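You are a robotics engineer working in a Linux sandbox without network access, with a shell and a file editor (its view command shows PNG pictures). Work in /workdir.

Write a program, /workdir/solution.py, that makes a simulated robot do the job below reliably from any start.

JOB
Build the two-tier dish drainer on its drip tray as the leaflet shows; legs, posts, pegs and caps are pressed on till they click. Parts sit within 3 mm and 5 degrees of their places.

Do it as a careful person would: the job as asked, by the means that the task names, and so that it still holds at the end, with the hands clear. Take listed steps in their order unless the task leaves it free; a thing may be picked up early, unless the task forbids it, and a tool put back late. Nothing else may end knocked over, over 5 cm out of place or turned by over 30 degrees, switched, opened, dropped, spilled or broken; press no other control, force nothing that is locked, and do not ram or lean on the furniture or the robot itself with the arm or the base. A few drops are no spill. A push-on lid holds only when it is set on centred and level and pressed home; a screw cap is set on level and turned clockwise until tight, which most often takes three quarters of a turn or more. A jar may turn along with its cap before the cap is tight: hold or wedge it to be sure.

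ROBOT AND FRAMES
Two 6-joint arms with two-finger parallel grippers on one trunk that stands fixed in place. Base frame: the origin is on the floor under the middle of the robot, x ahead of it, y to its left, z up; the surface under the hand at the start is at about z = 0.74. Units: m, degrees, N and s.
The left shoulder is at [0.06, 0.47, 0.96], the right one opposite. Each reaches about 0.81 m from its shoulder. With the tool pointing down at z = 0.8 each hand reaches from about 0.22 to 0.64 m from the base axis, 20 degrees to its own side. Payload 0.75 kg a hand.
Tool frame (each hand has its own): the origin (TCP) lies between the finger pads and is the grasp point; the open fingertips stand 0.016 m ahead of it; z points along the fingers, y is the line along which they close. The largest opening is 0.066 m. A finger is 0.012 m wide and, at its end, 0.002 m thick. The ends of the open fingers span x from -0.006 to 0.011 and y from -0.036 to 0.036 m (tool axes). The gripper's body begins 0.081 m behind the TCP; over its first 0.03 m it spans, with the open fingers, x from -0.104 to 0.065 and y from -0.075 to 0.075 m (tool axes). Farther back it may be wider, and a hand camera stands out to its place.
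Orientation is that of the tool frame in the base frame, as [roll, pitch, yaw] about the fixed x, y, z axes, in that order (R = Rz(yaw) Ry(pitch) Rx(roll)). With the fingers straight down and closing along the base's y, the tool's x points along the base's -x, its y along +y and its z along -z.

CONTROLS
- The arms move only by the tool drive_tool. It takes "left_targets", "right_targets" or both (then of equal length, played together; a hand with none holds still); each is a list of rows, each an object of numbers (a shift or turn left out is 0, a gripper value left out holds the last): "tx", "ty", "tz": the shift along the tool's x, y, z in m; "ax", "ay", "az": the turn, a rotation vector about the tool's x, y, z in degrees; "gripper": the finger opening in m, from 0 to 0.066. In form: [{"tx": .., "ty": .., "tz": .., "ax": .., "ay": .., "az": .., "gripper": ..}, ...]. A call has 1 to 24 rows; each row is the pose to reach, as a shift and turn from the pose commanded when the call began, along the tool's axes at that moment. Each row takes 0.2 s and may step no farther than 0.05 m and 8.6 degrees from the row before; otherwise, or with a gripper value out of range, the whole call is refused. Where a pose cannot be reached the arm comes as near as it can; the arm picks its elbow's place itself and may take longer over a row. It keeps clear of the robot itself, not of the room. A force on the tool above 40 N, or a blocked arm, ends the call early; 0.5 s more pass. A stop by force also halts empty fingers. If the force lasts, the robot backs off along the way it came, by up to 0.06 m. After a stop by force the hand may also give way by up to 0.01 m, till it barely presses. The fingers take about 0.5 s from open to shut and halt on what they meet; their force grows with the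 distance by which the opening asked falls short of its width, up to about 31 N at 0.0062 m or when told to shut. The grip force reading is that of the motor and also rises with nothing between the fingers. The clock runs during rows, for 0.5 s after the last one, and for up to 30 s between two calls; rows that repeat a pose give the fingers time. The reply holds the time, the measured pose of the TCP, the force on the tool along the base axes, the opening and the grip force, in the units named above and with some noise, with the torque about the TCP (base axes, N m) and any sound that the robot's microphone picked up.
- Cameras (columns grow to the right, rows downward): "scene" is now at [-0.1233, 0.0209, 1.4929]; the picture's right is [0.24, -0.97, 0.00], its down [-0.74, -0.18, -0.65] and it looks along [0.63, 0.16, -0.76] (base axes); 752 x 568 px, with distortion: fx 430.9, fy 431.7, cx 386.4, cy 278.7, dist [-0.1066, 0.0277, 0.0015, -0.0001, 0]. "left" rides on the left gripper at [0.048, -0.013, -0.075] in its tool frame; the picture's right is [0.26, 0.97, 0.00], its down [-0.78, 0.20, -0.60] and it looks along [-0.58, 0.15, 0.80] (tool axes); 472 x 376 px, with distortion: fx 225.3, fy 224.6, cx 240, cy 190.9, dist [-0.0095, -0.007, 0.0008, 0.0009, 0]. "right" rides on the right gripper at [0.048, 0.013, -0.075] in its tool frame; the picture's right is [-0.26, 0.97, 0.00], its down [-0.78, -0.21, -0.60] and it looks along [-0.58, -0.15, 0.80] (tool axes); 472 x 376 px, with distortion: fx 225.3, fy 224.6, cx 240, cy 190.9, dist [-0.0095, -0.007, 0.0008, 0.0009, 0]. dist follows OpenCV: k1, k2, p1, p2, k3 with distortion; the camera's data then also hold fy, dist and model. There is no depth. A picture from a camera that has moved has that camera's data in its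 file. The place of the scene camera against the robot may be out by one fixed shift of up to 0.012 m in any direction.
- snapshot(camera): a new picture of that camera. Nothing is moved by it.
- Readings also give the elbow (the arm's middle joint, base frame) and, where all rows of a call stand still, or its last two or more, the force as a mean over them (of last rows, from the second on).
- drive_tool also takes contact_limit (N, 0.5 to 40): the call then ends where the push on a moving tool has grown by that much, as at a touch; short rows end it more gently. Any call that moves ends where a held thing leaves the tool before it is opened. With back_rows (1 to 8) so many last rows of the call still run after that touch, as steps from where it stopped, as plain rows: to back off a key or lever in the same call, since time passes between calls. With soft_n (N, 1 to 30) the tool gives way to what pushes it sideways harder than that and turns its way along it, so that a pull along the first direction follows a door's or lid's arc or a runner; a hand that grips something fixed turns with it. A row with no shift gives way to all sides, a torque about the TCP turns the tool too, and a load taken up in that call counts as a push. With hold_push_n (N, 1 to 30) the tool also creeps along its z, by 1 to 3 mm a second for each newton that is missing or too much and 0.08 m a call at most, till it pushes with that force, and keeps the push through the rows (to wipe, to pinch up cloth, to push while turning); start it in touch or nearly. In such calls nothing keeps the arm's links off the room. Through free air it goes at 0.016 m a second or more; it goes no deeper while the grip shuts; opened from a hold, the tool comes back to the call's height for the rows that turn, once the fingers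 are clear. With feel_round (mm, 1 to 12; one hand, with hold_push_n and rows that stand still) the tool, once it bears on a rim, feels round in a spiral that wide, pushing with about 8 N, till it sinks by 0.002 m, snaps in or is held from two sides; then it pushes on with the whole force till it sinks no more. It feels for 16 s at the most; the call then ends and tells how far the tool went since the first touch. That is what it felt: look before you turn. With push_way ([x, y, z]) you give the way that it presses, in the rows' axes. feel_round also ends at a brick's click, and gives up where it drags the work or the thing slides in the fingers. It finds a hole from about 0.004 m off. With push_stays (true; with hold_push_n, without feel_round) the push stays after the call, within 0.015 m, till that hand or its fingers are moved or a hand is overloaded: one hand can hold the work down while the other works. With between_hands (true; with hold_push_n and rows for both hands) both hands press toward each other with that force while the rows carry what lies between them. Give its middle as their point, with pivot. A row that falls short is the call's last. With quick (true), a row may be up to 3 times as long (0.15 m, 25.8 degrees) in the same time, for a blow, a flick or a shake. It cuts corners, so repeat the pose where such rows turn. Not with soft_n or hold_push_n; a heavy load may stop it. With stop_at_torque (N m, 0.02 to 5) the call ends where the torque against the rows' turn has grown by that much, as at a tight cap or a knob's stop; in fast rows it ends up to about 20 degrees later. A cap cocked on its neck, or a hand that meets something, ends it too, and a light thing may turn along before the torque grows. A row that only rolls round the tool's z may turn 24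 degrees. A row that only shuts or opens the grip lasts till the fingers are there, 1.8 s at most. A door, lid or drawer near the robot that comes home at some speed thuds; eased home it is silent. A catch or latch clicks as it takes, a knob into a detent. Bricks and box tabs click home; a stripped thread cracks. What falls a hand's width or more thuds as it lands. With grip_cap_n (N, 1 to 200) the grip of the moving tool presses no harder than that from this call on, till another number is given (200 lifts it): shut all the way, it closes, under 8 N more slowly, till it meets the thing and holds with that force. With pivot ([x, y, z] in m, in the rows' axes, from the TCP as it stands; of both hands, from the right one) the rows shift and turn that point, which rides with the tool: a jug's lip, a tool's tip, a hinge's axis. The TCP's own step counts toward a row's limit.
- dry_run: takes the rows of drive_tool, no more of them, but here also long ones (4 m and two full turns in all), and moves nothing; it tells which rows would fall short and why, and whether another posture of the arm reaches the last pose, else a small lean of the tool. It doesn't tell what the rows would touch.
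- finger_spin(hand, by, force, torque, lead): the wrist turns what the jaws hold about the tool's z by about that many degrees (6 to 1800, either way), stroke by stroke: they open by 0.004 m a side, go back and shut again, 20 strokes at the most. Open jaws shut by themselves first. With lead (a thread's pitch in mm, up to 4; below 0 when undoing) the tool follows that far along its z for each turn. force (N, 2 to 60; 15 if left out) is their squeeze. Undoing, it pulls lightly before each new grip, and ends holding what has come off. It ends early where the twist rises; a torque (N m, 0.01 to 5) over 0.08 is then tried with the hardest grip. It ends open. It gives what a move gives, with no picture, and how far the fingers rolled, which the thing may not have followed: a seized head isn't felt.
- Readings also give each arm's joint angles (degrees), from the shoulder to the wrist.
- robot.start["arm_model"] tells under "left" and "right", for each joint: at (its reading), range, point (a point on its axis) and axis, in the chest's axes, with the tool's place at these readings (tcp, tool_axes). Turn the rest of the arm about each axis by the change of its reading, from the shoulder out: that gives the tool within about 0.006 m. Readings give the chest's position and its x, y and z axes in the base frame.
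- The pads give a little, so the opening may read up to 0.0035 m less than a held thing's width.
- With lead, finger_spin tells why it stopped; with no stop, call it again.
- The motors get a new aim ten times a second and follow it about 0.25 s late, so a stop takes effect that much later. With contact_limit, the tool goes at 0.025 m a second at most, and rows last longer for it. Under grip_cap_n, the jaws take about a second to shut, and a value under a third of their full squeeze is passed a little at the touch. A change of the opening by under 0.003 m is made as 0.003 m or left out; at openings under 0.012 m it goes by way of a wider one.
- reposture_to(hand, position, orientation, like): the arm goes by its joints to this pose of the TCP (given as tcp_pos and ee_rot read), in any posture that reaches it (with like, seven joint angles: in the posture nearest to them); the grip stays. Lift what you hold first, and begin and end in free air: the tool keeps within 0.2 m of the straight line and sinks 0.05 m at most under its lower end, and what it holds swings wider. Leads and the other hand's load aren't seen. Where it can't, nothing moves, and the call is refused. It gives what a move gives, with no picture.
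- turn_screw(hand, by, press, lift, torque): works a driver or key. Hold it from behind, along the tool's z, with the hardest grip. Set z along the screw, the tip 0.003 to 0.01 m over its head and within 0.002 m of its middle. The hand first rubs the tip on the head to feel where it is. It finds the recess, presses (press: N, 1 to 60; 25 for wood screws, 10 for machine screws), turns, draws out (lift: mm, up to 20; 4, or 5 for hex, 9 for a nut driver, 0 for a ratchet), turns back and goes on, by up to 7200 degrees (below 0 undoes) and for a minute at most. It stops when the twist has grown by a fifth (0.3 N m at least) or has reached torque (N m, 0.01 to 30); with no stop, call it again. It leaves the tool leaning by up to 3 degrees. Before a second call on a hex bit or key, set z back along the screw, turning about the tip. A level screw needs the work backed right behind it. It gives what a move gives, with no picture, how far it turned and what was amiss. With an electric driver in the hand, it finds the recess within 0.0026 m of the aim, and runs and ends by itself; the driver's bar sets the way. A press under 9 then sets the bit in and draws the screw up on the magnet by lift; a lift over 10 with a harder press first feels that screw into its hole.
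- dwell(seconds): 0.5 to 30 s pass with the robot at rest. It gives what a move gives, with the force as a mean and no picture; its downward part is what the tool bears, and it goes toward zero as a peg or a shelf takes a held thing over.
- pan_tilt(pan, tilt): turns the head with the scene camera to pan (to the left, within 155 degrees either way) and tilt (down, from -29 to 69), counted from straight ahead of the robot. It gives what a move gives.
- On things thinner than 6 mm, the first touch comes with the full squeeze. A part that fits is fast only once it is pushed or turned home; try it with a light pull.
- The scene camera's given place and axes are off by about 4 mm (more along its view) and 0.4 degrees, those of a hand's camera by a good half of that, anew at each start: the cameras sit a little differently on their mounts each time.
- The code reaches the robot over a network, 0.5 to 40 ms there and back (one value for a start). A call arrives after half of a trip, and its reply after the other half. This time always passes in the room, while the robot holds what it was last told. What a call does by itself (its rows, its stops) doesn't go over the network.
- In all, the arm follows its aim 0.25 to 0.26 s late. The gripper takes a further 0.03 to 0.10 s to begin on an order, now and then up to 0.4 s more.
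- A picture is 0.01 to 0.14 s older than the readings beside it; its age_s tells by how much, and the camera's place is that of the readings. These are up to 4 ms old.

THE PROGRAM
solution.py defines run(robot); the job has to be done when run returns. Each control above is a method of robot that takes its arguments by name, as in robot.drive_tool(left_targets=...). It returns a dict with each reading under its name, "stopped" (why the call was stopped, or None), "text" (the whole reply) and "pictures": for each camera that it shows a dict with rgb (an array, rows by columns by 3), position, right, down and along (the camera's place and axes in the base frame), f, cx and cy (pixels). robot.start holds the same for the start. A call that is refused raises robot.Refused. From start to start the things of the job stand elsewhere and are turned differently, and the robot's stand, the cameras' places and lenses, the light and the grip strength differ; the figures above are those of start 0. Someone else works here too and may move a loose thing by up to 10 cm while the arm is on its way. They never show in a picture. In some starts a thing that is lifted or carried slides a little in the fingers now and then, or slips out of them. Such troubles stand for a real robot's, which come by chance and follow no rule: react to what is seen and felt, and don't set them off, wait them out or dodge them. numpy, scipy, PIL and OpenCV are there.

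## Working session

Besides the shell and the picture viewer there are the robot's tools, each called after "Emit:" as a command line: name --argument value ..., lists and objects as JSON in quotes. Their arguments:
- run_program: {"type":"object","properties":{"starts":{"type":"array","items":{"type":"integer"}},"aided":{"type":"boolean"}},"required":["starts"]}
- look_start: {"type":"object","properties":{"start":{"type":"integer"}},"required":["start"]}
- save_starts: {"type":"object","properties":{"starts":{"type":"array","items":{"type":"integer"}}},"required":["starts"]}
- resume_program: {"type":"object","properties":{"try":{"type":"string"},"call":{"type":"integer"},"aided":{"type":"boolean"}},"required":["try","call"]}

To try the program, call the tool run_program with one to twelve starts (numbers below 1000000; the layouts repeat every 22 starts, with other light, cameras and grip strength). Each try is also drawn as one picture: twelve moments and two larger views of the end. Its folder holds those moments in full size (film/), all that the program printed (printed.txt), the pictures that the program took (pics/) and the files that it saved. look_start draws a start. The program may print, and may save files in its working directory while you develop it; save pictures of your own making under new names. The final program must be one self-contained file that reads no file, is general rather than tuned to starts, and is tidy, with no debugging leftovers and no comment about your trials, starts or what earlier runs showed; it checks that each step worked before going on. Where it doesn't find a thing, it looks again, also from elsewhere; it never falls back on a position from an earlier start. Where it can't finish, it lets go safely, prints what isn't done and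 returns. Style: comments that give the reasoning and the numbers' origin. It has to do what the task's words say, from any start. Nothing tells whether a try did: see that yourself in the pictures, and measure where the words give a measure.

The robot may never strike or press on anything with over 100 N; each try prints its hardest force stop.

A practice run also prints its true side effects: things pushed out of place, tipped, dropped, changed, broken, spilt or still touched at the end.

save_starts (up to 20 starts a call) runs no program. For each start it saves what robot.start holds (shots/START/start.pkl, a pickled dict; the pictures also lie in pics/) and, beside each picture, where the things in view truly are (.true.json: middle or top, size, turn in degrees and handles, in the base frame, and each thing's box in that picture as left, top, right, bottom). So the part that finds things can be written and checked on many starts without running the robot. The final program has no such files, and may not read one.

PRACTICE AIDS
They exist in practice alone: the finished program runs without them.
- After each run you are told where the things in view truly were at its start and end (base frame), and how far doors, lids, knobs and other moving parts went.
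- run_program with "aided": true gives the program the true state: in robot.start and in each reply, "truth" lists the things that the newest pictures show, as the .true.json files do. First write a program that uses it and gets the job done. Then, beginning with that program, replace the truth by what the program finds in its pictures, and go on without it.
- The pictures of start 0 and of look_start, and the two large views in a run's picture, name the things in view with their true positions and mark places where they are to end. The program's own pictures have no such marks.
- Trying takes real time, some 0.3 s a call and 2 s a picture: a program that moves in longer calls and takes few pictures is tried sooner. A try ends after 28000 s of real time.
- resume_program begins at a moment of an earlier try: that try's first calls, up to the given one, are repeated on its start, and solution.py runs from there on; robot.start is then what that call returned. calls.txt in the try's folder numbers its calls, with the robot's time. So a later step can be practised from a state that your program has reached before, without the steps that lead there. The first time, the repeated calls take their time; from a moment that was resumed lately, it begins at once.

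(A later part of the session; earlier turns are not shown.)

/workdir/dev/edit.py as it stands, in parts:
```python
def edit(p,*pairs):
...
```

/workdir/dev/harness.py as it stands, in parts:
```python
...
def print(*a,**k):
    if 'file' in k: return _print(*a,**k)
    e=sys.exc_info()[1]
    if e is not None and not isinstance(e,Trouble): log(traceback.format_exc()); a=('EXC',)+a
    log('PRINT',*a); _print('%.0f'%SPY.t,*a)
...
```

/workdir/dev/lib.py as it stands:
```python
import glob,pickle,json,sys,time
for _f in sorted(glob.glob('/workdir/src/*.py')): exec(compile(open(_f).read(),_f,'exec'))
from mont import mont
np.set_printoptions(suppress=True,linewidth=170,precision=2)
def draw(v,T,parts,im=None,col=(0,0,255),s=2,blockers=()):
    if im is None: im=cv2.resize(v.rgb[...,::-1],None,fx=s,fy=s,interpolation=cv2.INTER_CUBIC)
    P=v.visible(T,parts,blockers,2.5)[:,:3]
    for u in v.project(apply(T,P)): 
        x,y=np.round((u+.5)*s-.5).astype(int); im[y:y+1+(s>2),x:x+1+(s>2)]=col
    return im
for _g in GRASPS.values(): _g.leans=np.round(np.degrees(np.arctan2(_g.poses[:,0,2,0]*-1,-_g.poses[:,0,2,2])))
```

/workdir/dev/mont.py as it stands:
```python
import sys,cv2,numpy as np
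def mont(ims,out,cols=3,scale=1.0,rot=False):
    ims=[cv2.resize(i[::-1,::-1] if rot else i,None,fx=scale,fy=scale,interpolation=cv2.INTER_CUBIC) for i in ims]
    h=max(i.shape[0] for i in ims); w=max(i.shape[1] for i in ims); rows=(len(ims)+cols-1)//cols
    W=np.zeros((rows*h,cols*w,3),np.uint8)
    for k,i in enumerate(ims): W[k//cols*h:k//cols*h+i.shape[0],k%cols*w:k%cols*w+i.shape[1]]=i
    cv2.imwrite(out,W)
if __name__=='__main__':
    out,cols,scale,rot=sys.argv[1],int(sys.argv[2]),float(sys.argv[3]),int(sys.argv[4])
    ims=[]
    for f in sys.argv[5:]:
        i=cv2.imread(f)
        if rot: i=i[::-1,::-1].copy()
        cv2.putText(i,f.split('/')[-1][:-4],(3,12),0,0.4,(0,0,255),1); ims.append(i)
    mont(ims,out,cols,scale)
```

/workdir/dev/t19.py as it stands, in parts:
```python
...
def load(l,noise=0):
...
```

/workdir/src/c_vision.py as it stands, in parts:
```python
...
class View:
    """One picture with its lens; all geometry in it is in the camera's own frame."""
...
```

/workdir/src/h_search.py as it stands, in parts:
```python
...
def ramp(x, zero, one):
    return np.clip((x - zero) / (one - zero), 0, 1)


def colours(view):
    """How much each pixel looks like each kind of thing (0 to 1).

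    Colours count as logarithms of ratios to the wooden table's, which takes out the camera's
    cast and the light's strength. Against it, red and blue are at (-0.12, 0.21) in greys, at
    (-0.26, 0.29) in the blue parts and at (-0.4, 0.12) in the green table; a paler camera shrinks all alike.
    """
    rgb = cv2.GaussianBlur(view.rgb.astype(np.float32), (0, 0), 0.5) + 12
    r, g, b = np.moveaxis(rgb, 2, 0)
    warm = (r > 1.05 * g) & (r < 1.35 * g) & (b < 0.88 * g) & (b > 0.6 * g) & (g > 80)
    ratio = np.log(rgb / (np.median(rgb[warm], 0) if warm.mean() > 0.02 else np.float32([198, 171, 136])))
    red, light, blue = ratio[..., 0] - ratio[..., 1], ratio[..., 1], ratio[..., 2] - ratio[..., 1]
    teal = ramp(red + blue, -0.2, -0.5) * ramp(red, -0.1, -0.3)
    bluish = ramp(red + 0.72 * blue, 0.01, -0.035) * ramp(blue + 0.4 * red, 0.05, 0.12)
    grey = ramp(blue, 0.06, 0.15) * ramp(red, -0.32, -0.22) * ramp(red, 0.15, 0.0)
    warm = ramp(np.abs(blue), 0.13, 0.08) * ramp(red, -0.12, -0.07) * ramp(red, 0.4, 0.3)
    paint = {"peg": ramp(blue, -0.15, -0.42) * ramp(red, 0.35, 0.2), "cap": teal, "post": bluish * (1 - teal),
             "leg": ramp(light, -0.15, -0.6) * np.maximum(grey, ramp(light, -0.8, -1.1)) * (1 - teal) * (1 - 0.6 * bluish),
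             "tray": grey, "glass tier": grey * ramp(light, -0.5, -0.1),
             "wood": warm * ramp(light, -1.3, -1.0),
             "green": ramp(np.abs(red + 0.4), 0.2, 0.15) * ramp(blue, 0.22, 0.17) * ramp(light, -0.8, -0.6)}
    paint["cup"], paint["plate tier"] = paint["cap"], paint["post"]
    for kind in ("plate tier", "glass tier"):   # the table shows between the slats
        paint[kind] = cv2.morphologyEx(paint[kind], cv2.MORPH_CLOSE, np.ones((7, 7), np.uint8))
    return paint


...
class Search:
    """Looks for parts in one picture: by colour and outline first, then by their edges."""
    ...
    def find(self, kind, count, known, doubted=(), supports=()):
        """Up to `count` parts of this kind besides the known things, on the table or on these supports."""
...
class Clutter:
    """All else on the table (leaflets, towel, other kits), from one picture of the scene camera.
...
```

```bash
cd /workdir/dev; cat t14.py | head -40; cat truthw.py; cat edit.py; sed -n 1,290p ../src/d_arm.py
```

```text
from lib import *
exec(open('truthw.py').read())
np.seterr(all='ignore')
def scene(s):
    d=pickle.load(open(glob.glob(f'../runs/*_start{s}/scene.pkl')[-1],'rb')); v=View(d['pic']); th=[t for t in map(from_truth,d['truth']) if t]; tray=th[0]
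    f=v.fit([(tray.shape,np.eye(4))],inv(v.pose)@tray.pose,spread_of(.008,.5,inv(tray.pose)@v.pose)); v.pose=tray.pose@inv(f.pose)
    return v,th
if __name__=='__main__':
  ims=[]
  for s in (22,27):
    v,th=scene(s); c=colours(v)
    for ks in (('post','cap','peg'),('leg','glass tier','tray'),('green','bare','wood')): ims.append((np.dstack([c[k] for k in ks])*255).astype(np.uint8)[70:400,30:750])
  mont([ims[i] for i in (0,3,1,4,2,5)],'/tmp/m.png',2)
KIND={'drip tray':'tray','plate tier':'plate tier','glass tier':'glass tier','short leg':'leg','long post':'post','cutlery cup':'cup','corner cap':'cap'}
def from_truth(t):
    k=KIND.get(t['name'],'peg' if 'peg' in t['name'] else None)
    if k is None: return None
    c=np.array(t['centre']); S=SHAPES[k]
    if t['tilt']>45:
        R=turn('z',t['yaw']+180)@turn('y',90); return Thing(k,pose(np.r_[c[:2],t['foot_top_z'][0]+S.high[0]]-R[:,2]*S.high[2]/2,R))
    return Thing(k,pose(np.r_[c[:2],t['foot_top_z'][0]],turn('z',t['yaw'])))
def truth_things(s):
    seen={}
    for c in ('scene','left','right'):
        for t in json.load(open(f'/workdir/shots/{s}/pics/000_{c}.true.json'))['things']: seen[(t['name'],tuple(t['centre']))]=t
    return [t for t in map(from_truth,seen.values()) if t]
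def edit(p,*pairs):
    p='/workdir/'+p; s=open(p).read()
    for a,b in pairs:
        if isinstance(a,tuple):
            i=s.index(a[0]); j=s.index(a[1],i) if a[1] else len(s); s=s[:i]+b+s[j:]
        else:
            assert a in s,(p,a); s=s.replace(a,b)
    open(p,'w').write(s)
# ---------------------------------------------------------------- the arms
# Joints in degrees: waist, shoulder, elbow, forearm roll, wrist pitch, wrist roll. The left arm's
# waist and rolls read mirrored; here both arms count alike. Lengths and ranges are arm_model's.

UPPER_ARM, FOREARM, HAND = np.array([0.06, 0.0, 0.3]), 0.3, 0.1997
JOINT_LOW = np.array([-110, -60, 15, -168, 17, -168])   # elbow and wrist are singular when straight
JOINT_HIGH = np.array([110, 70, 160, 168, 108, 168])  # bent further, the gripper nears the forearm
JOINT_GIVE = np.array([3, 0.4, 3, 3, 3, 3])           # what is left beyond these; the shoulder's limit is its stop
STIFFNESS = np.array([43, 190, 230, 78, 110, 10]) * DEG   # N m per degree, from pressing on the table
SCATTER = np.repeat([0.4 * MM, 0.18 * DEG], 3)            # by which the tool ends otherwise when a move is repeated
DOWN = np.diag([-1.0, 1.0, -1.0])
WIDE = 0.066
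# The hand cameras on their tools as the pictures' data give them: shift (mm), rotation vector (degrees).
CAMERA_MOUNT = {"left": (47.8, -12.6, -74.7, -31.14, -23.98, 72.43), "right": (47.8, 12.6, -74.3, -25.68, -33.38, 100.8)}


def chain(q):
    """Elbow, wrist and tool pose for joints q, counted from the shoulder."""
    upper = turn("z", q[..., 0]) @ turn("y", q[..., 1])
    fore = upper @ turn("y", q[..., 2] - 90)
    R = fore @ turn("x", q[..., 3]) @ turn("y", q[..., 4]) @ turn("x", q[..., 5]) @ turn("y", 90)
    elbow = upper @ UPPER_ARM
    wrist = elbow + FOREARM * fore[..., 0]
    return elbow, wrist, pose(wrist + HAND * R[..., 2], R)


def joints_for(T):
    """Joints (elbow up, wrist pitch positive) for tool poses counted from the shoulder; nan if too far."""
    wrist = T[..., :3, 3] - HAND * T[..., :3, 2]
    far, upper = length(wrist), length(UPPER_ARM)
    rise = np.arcsin(wrist[..., 2] / far) / DEG
    with np.errstate(invalid="ignore"):
        a = np.arccos((upper ** 2 + far ** 2 - FOREARM ** 2) / (2 * upper * far)) / DEG
        b = np.arccos((FOREARM ** 2 + far ** 2 - upper ** 2) / (2 * FOREARM * far)) / DEG
    shoulder = np.arctan2(UPPER_ARM[2], UPPER_ARM[0]) / DEG - rise - a
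    M = turn("y", rise - b) @ turn("z", -heading(wrist)) @ T[..., :3, :3] @ turn("y", -90)
    return np.stack([heading(wrist), shoulder, 90 - shoulder - rise + b,
                     np.arctan2(M[..., 1, 0], -M[..., 2, 0]) / DEG, np.arccos(np.clip(M[..., 0, 0], -1, 1)) / DEG,
                     np.arctan2(M[..., 0, 1], M[..., 0, 2]) / DEG], -1)


def jacobian(q):
    """Shift of the TCP and turn of the tool (base axes, columns) per radian of each joint."""
    here, moved = chain(q)[2], chain(q + 1e-3 * np.eye(6))[2]
    return np.c_[moved[:, :3, 3] - here[:3, 3],
                 Rotation.from_matrix(moved[:, :3, :3] @ here[:3, :3].T).as_rotvec()].T / (1e-3 * DEG)


def gravity_load(q):
    """Rough torque (N m) of the arm's weight on each joint: 9, 5 and 9 N at elbow, wrist and gripper."""
    elbow, wrist, tool = chain(q + 1e-3 * np.vstack([np.zeros(6), np.eye(6)]))
    energy = 9 * elbow[:, 2] + 14 * wrist[:, 2] + 9 * 0.08 * tool[:, 2, 2]
    return (energy[0] - energy[1:]) / (1e-3 * DEG)


def finger_pieces():
    """One finger as convex pieces (tool axes, y from its pad), fitted to its outline in pictures."""
    wedge = [(10.4, 0, 15.3), (0, 0, 16.8), (10.4, 2.2, 15.3), (0, 2.2, 16.8), (-22, 21.5, -36), (15.6, 22.3, -21),
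             (14, 5, -37), (-27, 7.7, -60)]
    knuckle = [(20 + 9 * x, y, -49.7 + 9 * z) for x, z, _ in level(np.arange(0, 360, 30)) for y in (7.5, 26.1)]
    root = [(24, 7.5, -52), (24, 27, -52), (28, 7.5, -80), (28, 27, -80), (-27, 8, -60), (-27, 8, -80),
            (-27, 27, -80), (-22, 27, -45), (14, 5, -37)]
    return [np.array(piece) * MM for piece in (wedge, knuckle, root)]


def body_pieces():
    """The gripper's rail, its motor and wrist, the hand camera, and the box on its bracket opposite."""
    rail = np.vstack([grid((-35, 35), (-45, 45), (-81, -100)), grid((-20, 20), (-75, 75), (-81, -100))])
    box = [(x, y, z) for x, z in ((-102, -96), (-63, -113), (-112, -117), (-73, -135)) for y in (-21, 21)]
    return [np.array(piece) * MM for piece in (
        rail, grid((-35, 25), (-32, 32), (-100, -225)), grid((43, 65), (-24, 24), (-73, -97)), box)]


FINGER, BODY = finger_pieces(), body_pieces()
FINGER_SKIN = np.vstack([skin(FINGER[:1], 6 * MM), skin(FINGER[1:], 16 * MM)])
BODY_SKIN = np.vstack([skin(BODY[:2], 24 * MM), skin(BODY[2:], 18 * MM)])


def both_fingers(points, opening):
    return [(points + (0, opening / 2, 0)) * (1, side, 1) for side in (1, -1)]


class Trouble(Exception):
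    """A step did not go as planned; the work is looked over and planned anew."""


class Arm:
    """One arm. `q` and `tool` are where it truly is, as far as the calibration knows."""

    def __init__(self, robot, name):
        self.robot, self.name = robot, name
        self.side = 1 if name == "left" else -1
        self.mirror = np.array([-self.side, 1, 1, -self.side, 1, -self.side])
        self.shoulder = np.array([0.06, 0.47 * self.side, 0.96])
        # What the calibration finds: joint offsets, the camera's place on the hand, the shoulder's shift.
        self.errors = np.zeros(15)
        self.take_in(robot.start)
        self.mount = from_six(np.array(CAMERA_MOUNT[name]) * np.repeat([MM, DEG], 3))
        self.aim = None      # the commanded joints; unknown at first and after a stop
        self.unsure = True   # whether that is a guess
        self.load = None     # the part in the fingers
        self.source = None   # where that was taken from
        self.clicked = False
        self.mishaps = defaultdict(float)   # for each kind of part, what its grasps cost more for having failed
        self.looks = self.views = 0   # pictures taken, and those of them that served to calibrate
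        # A joint comes to rest at aim + a + b load - way (c + d |load|), in degrees; learnt while moving.
        self.lag = np.array([[0, 0, 0.26, 0], [0, 0.13, 0.12, 0.07], [0, 0.12, 0.33, 0.03],
                             [0, 0.2, 0.1, 0], [0, 0.2, 0.05, 0], [0, 0, 0.15, 0]])
        self.lag_spread = np.diag(np.tile([0.1, 0.04, 0.1, 0.03], 6)) ** 2

    def take_in(self, reply):
        self.reply = reply
        self.opening, self.force = reply[self.name + "_opening"], np.array(reply[self.name + "_contact_force"])
        # The joints read to 0.1 degrees only; the pose, read to 0.1 mm, refines them.
        q = np.delete(reply[self.name + "_joint angles"], 2) * self.mirror
        R = Rotation.from_euler("xyz", reply[self.name + "_ee_rot"], degrees=True).as_matrix()
        T = chain(q)[2]
        off = np.r_[reply[self.name + "_tcp_pos"] - self.shoulder - T[:3, 3],
                    Rotation.from_matrix(R @ T[:3, :3].T).as_rotvec()]
        weight = np.repeat([1 / (0.15 * MM), 1 / (0.05 * DEG)], 3)
        slope = weight[:, None] * jacobian(q) * DEG
        self.reading = q + np.linalg.solve(slope.T @ slope + np.eye(6) / 0.1 ** 2, slope.T @ (weight * off))

    @property
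    def q(self):
        return self.reading + self.errors[:6]

    @property
    def origin(self):
        return self.shoulder + self.errors[12:]

    @property
    def tool(self):
        return self.tool_at(self.q)

    @property
    def eye(self):
        """The hand camera in the tool's frame."""
        return self.mount @ from_six(self.errors[6:12])

    @property
    def camera(self):
        return self.tool @ self.eye

    def tool_at(self, q):
        return shifted(chain(q)[2], self.origin)

    def joints(self, T):
        return joints_for(shifted(T, -self.origin))

    def room(self, q, give=0):
        """Degrees to the nearest limit of a joint; negative or nan where the pose cannot be taken."""
        read = q - self.errors[:6]
        return (np.minimum(read - JOINT_LOW, JOINT_HIGH - read) + give * JOINT_GIVE).min(-1)

    def hulls(self):
        """The corners of convex bodies that hold the whole arm."""
        elbow, wrist, tool = chain(self.q)
        joints, cube = np.array([-0.15 * UP, 0 * UP, elbow, wrist]) + self.origin, grid(*[(-0.06, 0.06)] * 3)
        hand = np.vstack(BODY + both_fingers(np.vstack(FINGER), self.opening))
        if self.load is not None:
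            hand = np.vstack([hand, apply(self.load.pose, self.load.shape.corners)])
        return [np.vstack([a + cube, b + cube]) for a, b in zip(joints, joints[1:])] + [
            (apply(self.tool, hand)[:, None] + cube / 5).reshape(-1, 3)]

    def lag_terms(self, q, way):
        load = gravity_load(q)
        return np.c_[np.ones(6), load, -way, -way * np.abs(load)]

    def send(self, aims, opening=None):
        """Drives through these commanded joints, one row each."""
        for first in range(0, len(aims), 24):
            batch = np.array(aims[first:first + 24])
            steps = to_six(inv(chain(self.aim)[2]) @ chain(batch)[2]) / np.repeat([1, DEG], 3)
            rows = [dict(zip(("tx", "ty", "tz", "ax", "ay", "az"), map(float, step))) for step in steps]
            if opening is not None:
                rows = [dict(row, gripper=float(opening)) for row in rows]
            held = self.opening
            self.take_in(self.robot.drive_tool(**{self.name + "_targets": rows}))
            self.aim = batch[-1]
            self.clicked |= any(line.startswith("heard") and ("snap" in line or "click" in line)
                                for line in self.reply["text"].splitlines())
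            stopped = self.reply["stopped"] or "out of reach" in self.reply["text"] and "out of reach"
            if stopped:
                self.aim = None
            if self.load is not None and (self.opening < 0.5 * held or "left the tool" in str(stopped)):
                lost, self.load = self.load, None
                raise Trouble(f"the {lost.kind} slipped out of the {self.name} hand")
            if stopped:
                raise Trouble(f"the {self.name} arm stopped: {stopped}")

    def follow(self, waypoints, opening=None, pace=1.0, push=None):
        """Goes through these true joints, at this share of the top speed.

        Each joint is aimed beyond its goal by its sag and friction. push: a force (base axes)
        that the tool is to exert at the last waypoint; the joints' springs are wound up for it.
        """
        before = at = self.reading
        aims, way = [], np.zeros(6)
        for goal in np.array(waypoints) - self.errors[:6]:
            before = np.where(np.abs(goal - at) > 0.12, at, before)   # where each joint last set out from
            way, at = np.clip((goal - before) / 0.12, -1, 1), goal
            aims.append(goal - (self.lag_terms(goal, way) * self.lag).sum(1))
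        if push is not None:
            wound = jacobian(at)[:3].T @ push / STIFFNESS
            aims[-1] = at + wound - (self.lag_terms(at, np.clip(wound / 0.5, -1, 1)) * self.lag).sum(1)
        rows = [self.aim]
        for aim in aims:
            fine = chain(np.linspace(rows[-1], aim, 21))[2]
            steps = to_six(inv(fine[:-1]) @ fine[1:])
            # A row may be 0.05 m and 8.6 degrees long.
            count = 20 * max(length(steps[:, :3]).max() / 0.048, length(steps[:, 3:]).max() / (8.3 * DEG)) / pace
            rows += list(np.linspace(rows[-1], aim, int(count) + 2)[1:])
        self.send(rows[1:] + rows[-1:] * 2, opening)   # two still rows let the joints come to rest
        if push is None:
            self.learn(way, np.abs(self.reading - before))

    def learn(self, way, moved):
        """A Kalman step on the lag of those joints that slid up to their rest in free air."""
        terms = block_diag(*self.lag_terms(self.reading, way))
        # The rule holds only locally: after a long way, its constant part has to be learnt anew.
        self.lag_spread += np.diag(np.tile([0.02 ** 2 + 0.1 ** 2 * min(moved.max() / 20, 1), 0, 0, 0], 6))
        miss = self.reading - self.aim - terms @ self.lag.ravel()
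        # A joint that stuck tells something only if it should have slid.
        slid = (np.abs(way) == 1) & ((moved > 0.1) | (miss * way < 0))
        scatter = np.linalg.solve(jacobian(self.reading) * DEG, np.diag(SCATTER))[slid]
        terms, miss = terms[slid], miss[slid]
        trust = np.linalg.inv(terms @ self.lag_spread @ terms.T + scatter @ scatter.T + 0.05 ** 2 * np.eye(len(miss)))
        if miss @ trust @ miss < 50:
            gain = self.lag_spread @ terms.T @ trust
            self.lag += (gain @ miss).reshape(6, 4)
            self.lag_spread -= gain @ terms @ self.lag_spread

    def slide(self, T, pace=0.25, push=None, via=()):
        """Takes the tool straight to pose T."""
        count = int(length(T[:3, 3] - self.tool[:3, 3]) / 0.02) + 1
        waypoints = self.joints(np.array([*via, *between(self.tool, T, np.arange(1, count + 1) / count)]))
        if not (self.room(waypoints, 3) > 0).all():
            raise Trouble(f"the {self.name} arm cannot go straight on")
        self.follow(waypoints, None, pace, push)

    def settle(self, T, within=0.8 * MM, point=(0, 0, 0)):
        """Corrects until this point of the tool is about that near to its place; returns how far it is off.

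        In a stretched arm the tool's scatter is half a degree at the elbow, which shoulder and wrist
        make up for only if none of them sticks. So the hand is drawn in a little and comes anew.
        """
        inward = unit((self.origin - T[:3, 3]) * (1, 1, 0))
        aside = np.cross(UP, inward)
        for tries in range(6):
            off = apply(self.tool, point) - apply(T, point)
            twist = length(to_six(inv(T) @ self.tool)[3:]) / DEG
            if max(length(off * (1, 1, 0.5)) / within, twist / 0.7) < 1 + 0.15 * tries or tries == 5:
                return length(off)
            across = np.sign(off @ aside) * (abs(off @ aside) > 0.5 * MM)   # so that the waist slides too
            back = shifted(T, 2.5 * MM * (inward + UP) + 2 * MM * across * aside)
            self.slide(T, via=[back, back])

    def raised(self, T, by):
        """Pose T raised by so much, or by as much of it as the joints allow."""
        poses = shifted(T, np.linspace(0, by, 9)[:, None] * UP)
        return poses[int(np.cumprod(self.room(self.joints(poses[1:]), 1) > 0).sum())]

    def grip(self, opening):
        self.send([self.aim], opening)

    def look(self):
        """A picture of the hand camera, at its calibrated place and with the fingers masked."""
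        view = View(self.robot.snapshot(camera=self.name)["pictures"][self.name])
        view.pose = self.camera
        self.looks += 1
        for piece in FINGER:
            for finger in both_fingers(piece, self.opening):
                view.cover(apply(inv(self.eye), finger), 5)
        return view

    def resting_aim(self):
        return self.reading - (self.lag_terms(self.reading, np.zeros(6)) * self.lag).sum(1)

    def reset_aim(self):
        """Rows count from the commanded pose, which no reading tells; an absolute move makes it known."""
        aim = self.resting_aim()
        T = shifted(chain(aim)[2], self.shoulder)
        try:
            self.take_in(self.robot.reposture_to(
                hand=self.name, position=T[:3, 3].tolist(), like=np.insert(aim * self.mirror, 2, 0).tolist(),
                orientation=Rotation.from_matrix(T[:3, :3]).as_euler("xyz", degrees=True).tolist()))
            self.aim, self.unsure = aim, False
        except self.robot.Refused:   # too near to something; after a stop, the measured pose is the commanded one
            self.aim, self.unsure = self.reading, True
```

```bash
cd /workdir/dev; cat > t44.py <<'E'
from lib import *
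d=pickle.load(open(sys.argv[1],'rb')); v=View(d['pic']); v.pose=d['pose']; v.free=d['free']; p=colours(v)
rgb=cv2.GaussianBlur(v.rgb.astype(np.float32),(0,0),.5)+12; ref=wood_colour(v,rgb); print(ref)
q=np.log(rgb/ref); red,light,blue=q[...,0]-q[...,1],q[...,1],q[...,2]-q[...,1]
for x,y in eval(sys.argv[2]) if len(sys.argv)>2 else (): print((x,y),v.rgb[y,x],np.round([red[y,x],light[y,x],blue[y,x]],2))
cv2.imwrite('/tmp/a.png',np.vstack([np.hstack([v.rgb[...,::-1],np.dstack([p['wood'],p['green'],p['peg']])*255]),np.hstack([np.dstack([p['post'],p['cap'],p['leg']])*255,np.dstack([p['tray'],p['glass tier'],p['glass tier']])*255])]))
E
python t44.py ../runs/026_start205/fit000.pkl "[(550,330),(600,210),(580,230),(560,250),(520,200),(500,320),(300,350)]"
```

```text
[261.92 219.98 152.96]
(550, 330) [255 236 163] [-0.1   0.12  0.01]
(600, 210) [247 203 138] [ 0.01 -0.04 -0.  ]
(580, 230) [224 182 118] [ 0.02 -0.12 -0.04]
(560, 250) [246 205 138] [-0.   -0.02 -0.  ]
(520, 200) [235 191 125] [ 0.02 -0.07 -0.03]
(500, 320) [112 218 190] [-0.79  0.04  0.23]
(300, 350) [207 181 130] [-0.05 -0.16  0.05][ WARN:0@0.690] global loadsave.cpp:1063 imwrite_ Unsupported depth image for selected encoder is fallbacked to CV_8U.
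```

View /tmp/a.png

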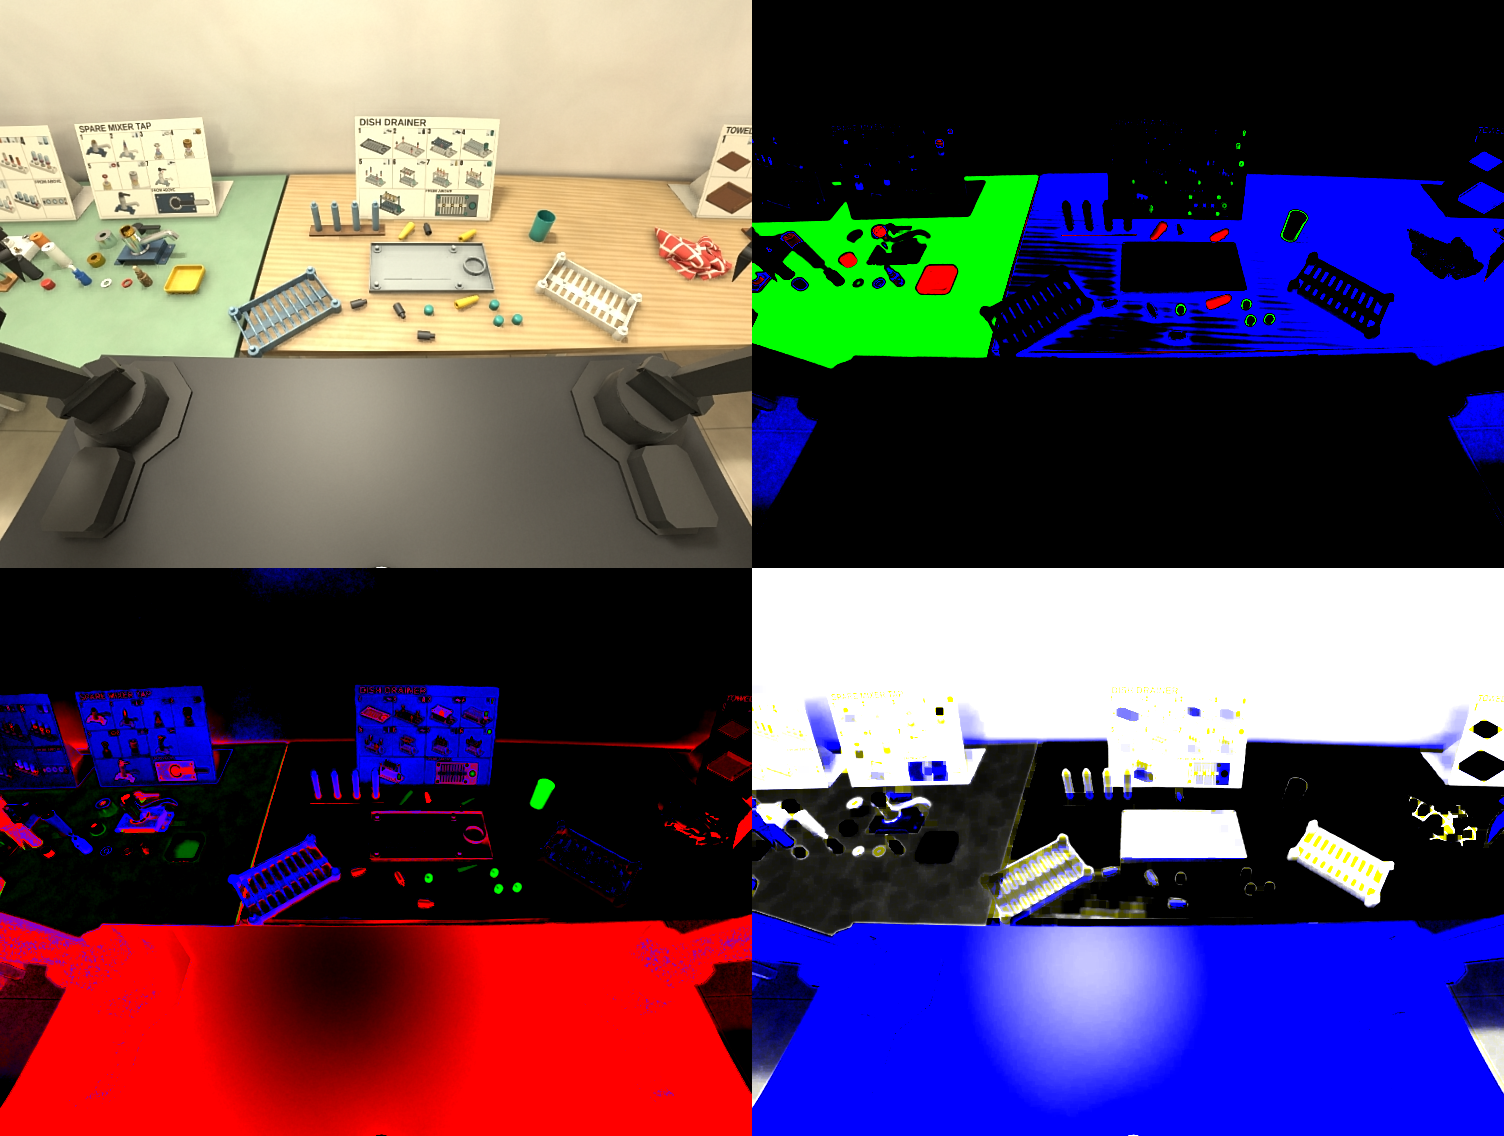

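```bash
cd /workdir/dev; python - <<'E'
from edit import edit
edit('src/h_search.py',
('''    teal = ramp(red + blue''','''    red = np.where(rgb[..., 0] > 262, np.maximum(red, 0), red)   # overexposed, it is more than it shows
    teal = ramp(red + blue'''))
E
python t44.py ../runs/026_start205/fit000.pkl "[(340,335),(380,320),(350,320),(400,340),(330,345),(450,335),(360,290)]" 2>/dev/null; python -c "
import cv2; a=cv2.imread('/tmp/a.png'); cv2.imwrite('/tmp/a.png',a[100:380])"
```

```text
[261.92 219.98 152.96]
(340, 335) [255 244 172] [-0.13  0.15  0.03]
(380, 320) [252 238 167] [-0.12  0.13  0.03]
(350, 320) [254 250 179] [-0.16  0.18  0.05]
(400, 340) [252 231 162] [-0.09  0.1   0.03]
(330, 345) [251 246 177] [-0.16  0.16  0.06]
(450, 335) [249 230 160] [-0.1   0.1   0.02]
(360, 290) [255 237 167] [-0.11  0.12  0.03]
```

View /tmp/a.png

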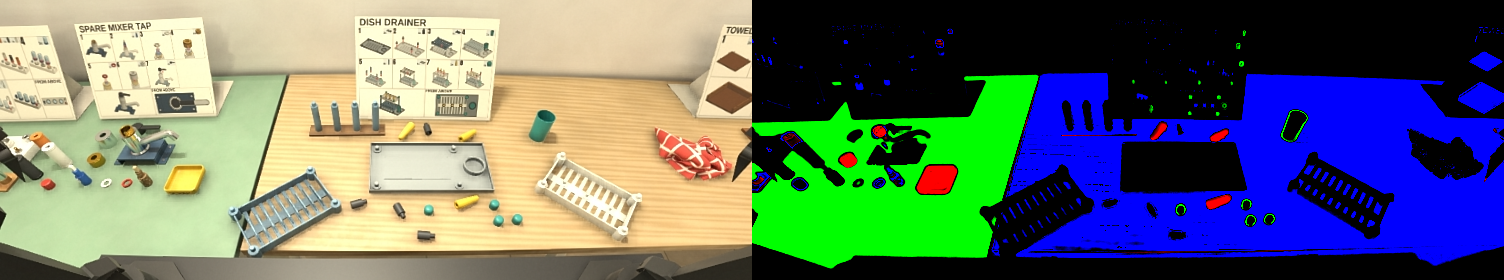

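```bash
cd /workdir/dev; sed -i 's/rgb\[..., 0\] > 262/rgb[..., 0] > 256/' ../src/h_search.py; cat > t50.py <<'E'
from lib import *
import os
np.seterr(all='ignore')
if os.environ.get('OLD'): exec(open('/tmp/h_old.py').read())
for f in sorted(glob.glob('../runs/*/fit000.pkl')):
    d=pickle.load(open(f,'rb'))
    if d['pic']['rgb'].shape[0]<500 or int(f.split('/')[2][:3])<20: continue
    v=View(d['pic']); v.pose=d['pose']; v.free=d['free']; S=Search(v)
    th=S.find('tray',1,[])
    if not th: print(f,'no tray'); continue
    for kind in ("plate tier", "glass tier", "cup", "post", "peg", "cap", "leg"): th+=S.find(kind,len(STEPS[kind]),th)
    C=Clutter(S,th); mid=(C.gaps[:70,40:160]==0).sum()
    print(f.split('/')[2],len(th)-1,{k:len(x)-sum(t.kind==k for t in th) for k,x in STEPS.items() if len(x)!=sum(t.kind==k for t in th)},mid,flush=True)
E
(timeout 560 python t50.py > /tmp/new.txt 2>&1 &  OLD=1 timeout 560 python t50.py > /tmp/old.txt 2>&1; wait); paste /tmp/old.txt /tmp/new.txt | awk '{print}' | column -t -s$'\t' | cut -c1-130
```

```text
bash: column: command not found
```

```bash
paste /tmp/old.txt /tmp/new.txt | cut -c1-130
```

```text
020_start66 18 {} 5409	020_start66 18 {} 5366
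020_start69 18 {} 6698	020_start69 18 {} 6905
020_start72 18 {} 8842	020_start72 18 {} 8933
020_start74 18 {} 12698	020_start74 18 {} 12698
020_start76 18 {} 11227	020_start76 18 {} 11106
022_start67 18 {} 7859	022_start67 18 {} 7746
022_start68 18 {} 6645	022_start68 18 {} 6645
022_start69 18 {} 6715	022_start69 18 {} 6877
022_start72 18 {} 8842	022_start72 18 {} 8933
022_start74 18 {} 12612	022_start74 18 {} 12528
024_start101 18 {} 15911	024_start101 18 {} 15902
024_start88 18 {} 2257	024_start88 18 {} 2257
024_start93 17 {'peg': 1} 6904	024_start93 17 {'peg': 1} 6875
024_start95 18 {} 11736	024_start95 18 {} 11733
024_start99 18 {} 11590	024_start99 18 {} 11590
025_start100 16 {'peg': 2} 1032	025_start100 16 {'peg': 2} 1069
025_start104 18 {} 2335	025_start104 18 {} 2335
025_start105 18 {} 11025	025_start105 18 {} 10978
025_start106 18 {} 8117	025_start106 18 {} 8027
026_start199 18 {} 5933	026_start199 18 {} 5841
026_start200 18 {} 9462	026_start200 18 {} 9460
026_start205 12 {'leg': 1, 'post': 2, 'peg': 3} 124989	026_start205 18 {} 13782
026_start209 18 {} 13362	026_start209 18 {} 13319
026_start210 18 {} 872	026_start210 18 {} 857
026_start212 18 {} 10779	026_start212 18 {} 10779
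026_start213 18 {} 17501	026_start213 18 {} 17445
026_start214 18 {} 3791	026_start214 18 {} 3785
026_start215 18 {} 6810	026_start215 18 {} 6767
026_start216 18 {} 7996	026_start216 18 {} 7733
026_start218 18 {} 15792	026_start218 18 {} 15706
026_start219 18 {} 9924	026_start219 18 {} 9877
```

```bash
cd /workdir; cat dev/lg.sh; grep -n "stopped\|Trouble\|TROUBLE\|trouble" runs/026_start209/log.txt | head -5; cat dev/harness.py
```

```text
#!/bin/bash
# lg.sh run t0 t1 [pattern] [max]
awk -v a=$2 -v b=$3 '$2>=a && $2<=b' /workdir/runs/$1/log.txt | grep -v "   fit \|STATE" | grep -E "${4:-.}" | cut -c1-190 | head -${5:-40}
121:158  307.9    [drive_tool] stopped in row 3 (left hand): the force on the tool passed its limit at 43 N (the readings are from after the stop); the commanded pose is now the measured one | stops so far: 1, the hardest at 43 N / stopped in row 3 (left hand): the force on the tool passed its limit at 43 N (the readings are from after the stop); the commanded pose is now the measured one
122:158  307.9 PRINT Looking the work over: the left arm stopped: stopped in row 3 (left hand): the force on the tool passed its limit at 43 N (the readings are from after the stop); the commanded pose is now the measured one
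163:168  366.1    [drive_tool] stopped in row 16 (left hand): the held thing left the tool; the commanded pose is now the measured one | heard: thud / stops so far: 1, the hardest at 43 N / stopped in row 16 (left hand): the held thing left the tool; the commanded pose is now the measured one
# dev only: logging around the real program
import glob,pickle,sys,time,json,traceback
for _f in sorted(glob.glob('/workdir/src/*.py')): exec(compile(open(_f).read(),_f,'exec'))
exec(open('/workdir/dev/truthw.py').read())
for _g in GRASPS.values(): _g.leans=np.round(np.degrees(np.arctan2(_g.poses[:,0,2,0]*-1,-_g.poses[:,0,2,2])))
np.set_printoptions(suppress=True,linewidth=200,precision=1); np.seterr(all='ignore')
LOG=open('log.txt','w'); FITS=[]
class Spy:
    def __init__(s,robot): s.r=robot; s.start=robot.start; s.Refused=robot.Refused; s.n=0; s.t=0; s.truth=robot.start.get('truth'); s.pic=None
    def __getattr__(s,name):
        f=getattr(s.r,name)
        def call(**k):
            drop=False
            if name=='drive_tool' and DROP[0]:
                key=list(k)[0]; rows=k[key]; n=FAULT.integers(1,max(len(rows)-2,2)); DROP[0]=False; drop=True
                k={key:[dict(r,gripper=0.066) if i>=n else r for i,r in enumerate(rows[:n+4])]}; log('INJECT drop at row',n,'of',len(rows))
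            r=f(**k)
            if drop: r=dict(r,stopped='left the tool')
            s.n+=1; s.t=r.get('time',s.t); s.last=r
            if r.get('pictures'): s.pic=list(r['pictures'].values())[0]; s.truth=r.get('truth')
            extra=[l for l in r['text'].split('\n') if "joints allow" not in l and not any(l.startswith(p) for p in("left_",'right_','time','chest','head'))]
            if name!='snapshot' and (r['stopped'] or len(extra)>0): log('   [%s] %s | %s'%(name,r['stopped'],' / '.join(extra)[:300]))
            return r
        return call
SPY=None; DROP=[False]; CONF=json.load(open('/workdir/dev/conf.json')); FAULT=None
def log(*a):
    print('%3d %6.1f'%(SPY.n,SPY.t) if SPY else '',*a,file=LOG); LOG.flush()
def six(T): return to_six(T)/np.repeat([MM,DEG],3)
_fit=View.fit
def fit(self,parts,expected,spread,blockers=(),tries=8):
    t=time.process_time(); f=_fit(self,parts,expected,spread,blockers,tries); names={id(v):k for k,v in SHAPES.items()}
    pk=[(names.get(id(s)),T) for s,T in parts]; bk=[(names.get(id(s)),T) for s,T in blockers]
    im=cv2.resize(self.rgb[...,::-1],None,fx=2,fy=2,interpolation=cv2.INTER_CUBIC)
    try:
        for u in self.project(apply(f.pose,self.visible(f.pose,parts,blockers,2.5)[:,:3])):
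            x,y=np.round((u+.5)*2-.5).astype(int); im[y:y+1,x:x+1]=(0,0,255)
    except Exception as e: pass
    n=len(FITS); FITS.append(n); cv2.putText(im,'%d %s %.2f'%(n,pk[-1][0],f.share),(4,18),0,.6,(0,255,0),2); cv2.imwrite('fit%03d.jpg'%n,im,[cv2.IMWRITE_JPEG_QUALITY,92])
    pickle.dump(dict(pic=SPY.pic,pose=self.pose,free=self.free,parts=pk,blockers=bk,expected=expected,spread=spread,fit=f.pose),open('fit%03d.pkl'%n,'wb'))
    log('  fit',n,pk[-1][0],'share %.2f n %d'%(f.share,f.count),'off',six(inv(expected)@f.pose),'%.1fs'%(time.process_time()-t))
    LASTFIT[0]=six(inv(expected)@f.pose)
    return f
LASTFIT=[0]
View.fit=fit
_follow=Arm.follow; MOVELOG=[]
def follow(self,waypoints,opening=None,pace=1.0,push=None):
    b=(self.name,self.reading.copy(),self.aim.copy(),np.array(waypoints)-self.errors[:6],push,self.load.kind if self.load else None,SPY.t)
    try: _follow(self,waypoints,opening,pace,push)
    finally: MOVELOG.append(b+(self.reading.copy(),None if self.aim is None else self.aim.copy(),self.force.copy(),SPY.t)); len(MOVELOG)%10==0 and pickle.dump(MOVELOG,open('moves.pkl','wb'))
Arm.follow=follow
def spy(robot):
    global SPY
    SPY=Spy(robot); return SPY

_print=print
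def print(*a,**k):
    if 'file' in k: return _print(*a,**k)
    e=sys.exc_info()[1]
    if e is not None and not isinstance(e,Trouble): log(traceback.format_exc()); a=('EXC',)+a
    log('PRINT',*a); _print('%.0f'%SPY.t,*a)
def wrapm(cls,name,before=None,after=None):
    f=getattr(cls,name)
    def g(self,*a,**k):
        if before: before(self,*a,**k)
        t=time.process_time(); r=f(self,*a,**k)
        if after: after(self,r,time.process_time()-t,*a,**k)
        return r
    setattr(cls,name,g)
def true_near(thing):
    th=[t for t in (SPY.truth or []) if from_truth(t) and from_truth(t).kind==thing.kind]
    if not th: return None
    t=min(th,key=lambda t:length(np.array(t['centre'])-thing.middle)); d=(np.array(t['centre'])-thing.middle)*1e3; return '%s tilt %d'%(d,t['tilt']) if length(d)<50 else None
wrapm(Job,'move',before=lambda s,t,m,seat=None:log('===== MOVE',t.kind,t.middle*1e3,'axis',t.pose[:3,2],' > '.join('%s lean %d at %s%s to %s'%(a.name,GRASPS[t.kind].leans[k],GRASPS[t.kind].points[k].astype(int).tolist(),'' if GRASPS[t.kind].firm[k] else ' tip','seat' if T is None else str(np.round(T[:3,3]*1e3).astype(int).tolist())+str(np.round(T[:3,2],1).tolist())) for a,k,T in m),'' if seat is None else seat[:3,3]*1e3))
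wrapm(Hands,'twist',before=lambda s,t,a,tools,w:log('===== TWIST',a.name,t.kind,t.middle*1e3,'heading %.0f radial %.0f skew %.0f'%(heading(t.pose[:3,2]),heading(t.middle-a.origin),90-angle(tools[0][:3,1],UP))))
wrapm(Hands,'put_away',before=lambda s,a:log('===== PUT AWAY',a.load.kind))
wrapm(Eyes,'travel',before=lambda s,a,*x:a.load is not None and FAULT.random()<CONF['drop'].get(a.load.kind,0) and [s.park(o) for o in s.arms if o is not a] and DROP.__setitem__(0,True))
wrapm(Eyes,'search_closely',before=lambda s,n:any(map(s.missing,STEPS)) and log('===== SEARCH',n))
wrapm(Eyes,'see_loose',after=lambda s,r,dt,a,t:log(' loose',t.middle*1e3,'hd %.0f lead %.2f'%(heading(t.pose[:3,2]),t.lead),'truth-',true_near(t)))
wrapm(Eyes,'see_load',after=lambda s,r,dt,a,v:PRESS[0] is None and log(' load open %.1f'%(a.opening*1e3),'F %.0f'%a.reply[a.name+'_finger_force'],'truth-',true_near(Thing(a.load.kind,a.tool@a.load.pose))))
wrapm(Eyes,'calibrate',after=lambda s,r,dt,a:log('errors',a.errors[:6],a.errors[6:9]*1e3,a.errors[9:12]/DEG,a.errors[12:]*1e3))
wrapm(Eyes,'take_stock',after=lambda s,r,dt,*a,**k:any(map(s.missing,STEPS)) and log('stock %.0fs'%dt,k,{k:s.missing(k) for k in STEPS if s.missing(k)}))
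wrapm(Hands,'close_on',after=lambda s,r,dt,a,*x:log(' closed %.1f'%(a.opening*1e3),'off',six(inv(r)@a.tool),'q',a.q))
wrapm(Hands,'check_seat',after=lambda s,r,dt,a:log(' SEAT',s.built[-1].kind,LASTFIT[0],'truth-',true_near(s.drainer[-1])))
PRESS=[None]
wrapm(Hands,'feed',before=lambda s,a,T,tool:(PRESS.__setitem__(0,T),state(a,'start q %s'%a.q)),after=lambda s,r,dt,*a:r is None and (PRESS.__setitem__(0,None),log(' NOT FED')))
wrapm(Hands,'press',after=lambda s,r,dt,*a:(PRESS.__setitem__(0,None),log(' pressed',r)))
wrapm(Job,'recover',before=lambda s:PRESS.__setitem__(0,None))
def state(a,what):
    off=inv(PRESS[0])@a.tool@a.load.pose; log('  ',what,'at',off[:3,3]*1e3,'axis',off[:2,2]/DEG,'F',a.force,'open %.1f'%(a.opening*1e3))
wrapm(Hands,'push',after=lambda s,r,dt,a,T,tool,force:state(a,'push %s'%force))
_find=Search.find
def find(self,*a,**k):
    View.fit=_fit
    try: return _find(self,*a,**k)
    finally: View.fit=fit
Search.find=find
def save_state(J):
    seats=[(k,[i for i,x in enumerate(STEPS[k]) if x is b.pose][0]) if b.kind!='tray' else None for b in J.built for k in [b.kind]]
    d=dict(job={k:v for k,v in J.__dict__.items() if k not in('robot','arms','calibration','built','loose','doubted','clutter')},
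      arms=[{k:v for k,v in a.__dict__.items() if k not in('robot','errors','load')} for a in J.arms],values=J.calibration.values,spread=J.calibration.spread,seats=seats,
      loose=[(t.kind,t.pose,t.lead) for t in J.loose],clutter=J.clutter.__dict__,t=SPY.t)
    for a in d['arms']: a['reply']={k:v for k,v in a['reply'].items() if k!='pictures'}
    d['clutter']={k:(v.astype(np.float16) if v.dtype==float else v) for k,v in d['clutter'].items()}
    pickle.dump(d,open('state%d.pkl'%SPY.n,'wb')); log('STATE',SPY.n)
def load_state(J,path):
    d=pickle.load(open(path,'rb')); J.__dict__.update(d['job']); J.calibration.values[:]=d['values']; J.calibration.spread=d['spread']
    for a,x in zip(J.arms,d['arms']): a.__dict__.update(x)
    J.built=[Thing('tray',np.eye(4)) if x is None else Thing(x[0],STEPS[x[0]][x[1]]) for x in d['seats']]; J.loose=[Thing(*x) for x in d['loose']]
    J.clutter=Clutter.__new__(Clutter); J.clutter.__dict__.update({k:(v.astype(float) if v.dtype==np.float16 else v) for k,v in d['clutter'].items()})
wrapm(Job,'advance',before=lambda s,k:save_state(s))
def run(robot):
    global FAULT
    FAULT=np.random.default_rng(int(robot.start['pictures']['scene']['rgb'].sum()) if robot.start['time']<1 else 1)
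    J=Job(spy(robot))
    if robot.start['time']>1:
        path=open('/workdir/dev/resume.txt').read().strip(); load_state(J,path); SPY.n=int(path.split('state')[-1][:-4]); log('resumed',path,robot.start['time'])
        prep=Job.recover; first=[1]
        J.recover=lambda:first.pop() if first else prep(J)
    try: J.work()
    except BaseException: log(traceback.format_exc()); print('CRASH',traceback.format_exc()[-300:])
    try:
        if SPY.truth is not None and not J.undone(): J.travel(J.arms[0],J.viewpoints(J.arms[0],np.tile(J.drainer[-6].middle,(900,1)),np.random.default_rng(0))[0]); J.arms[0].look(); log('FINAL',[(t['name'],t['centre'],t['tilt']) for t in SPY.truth if t['tilt']]); J.park(J.arms[0])
    except Exception as e: log('final',e)
    print('built',len(J.built)-1,'of 18, cpu %.0f'%time.process_time())
```

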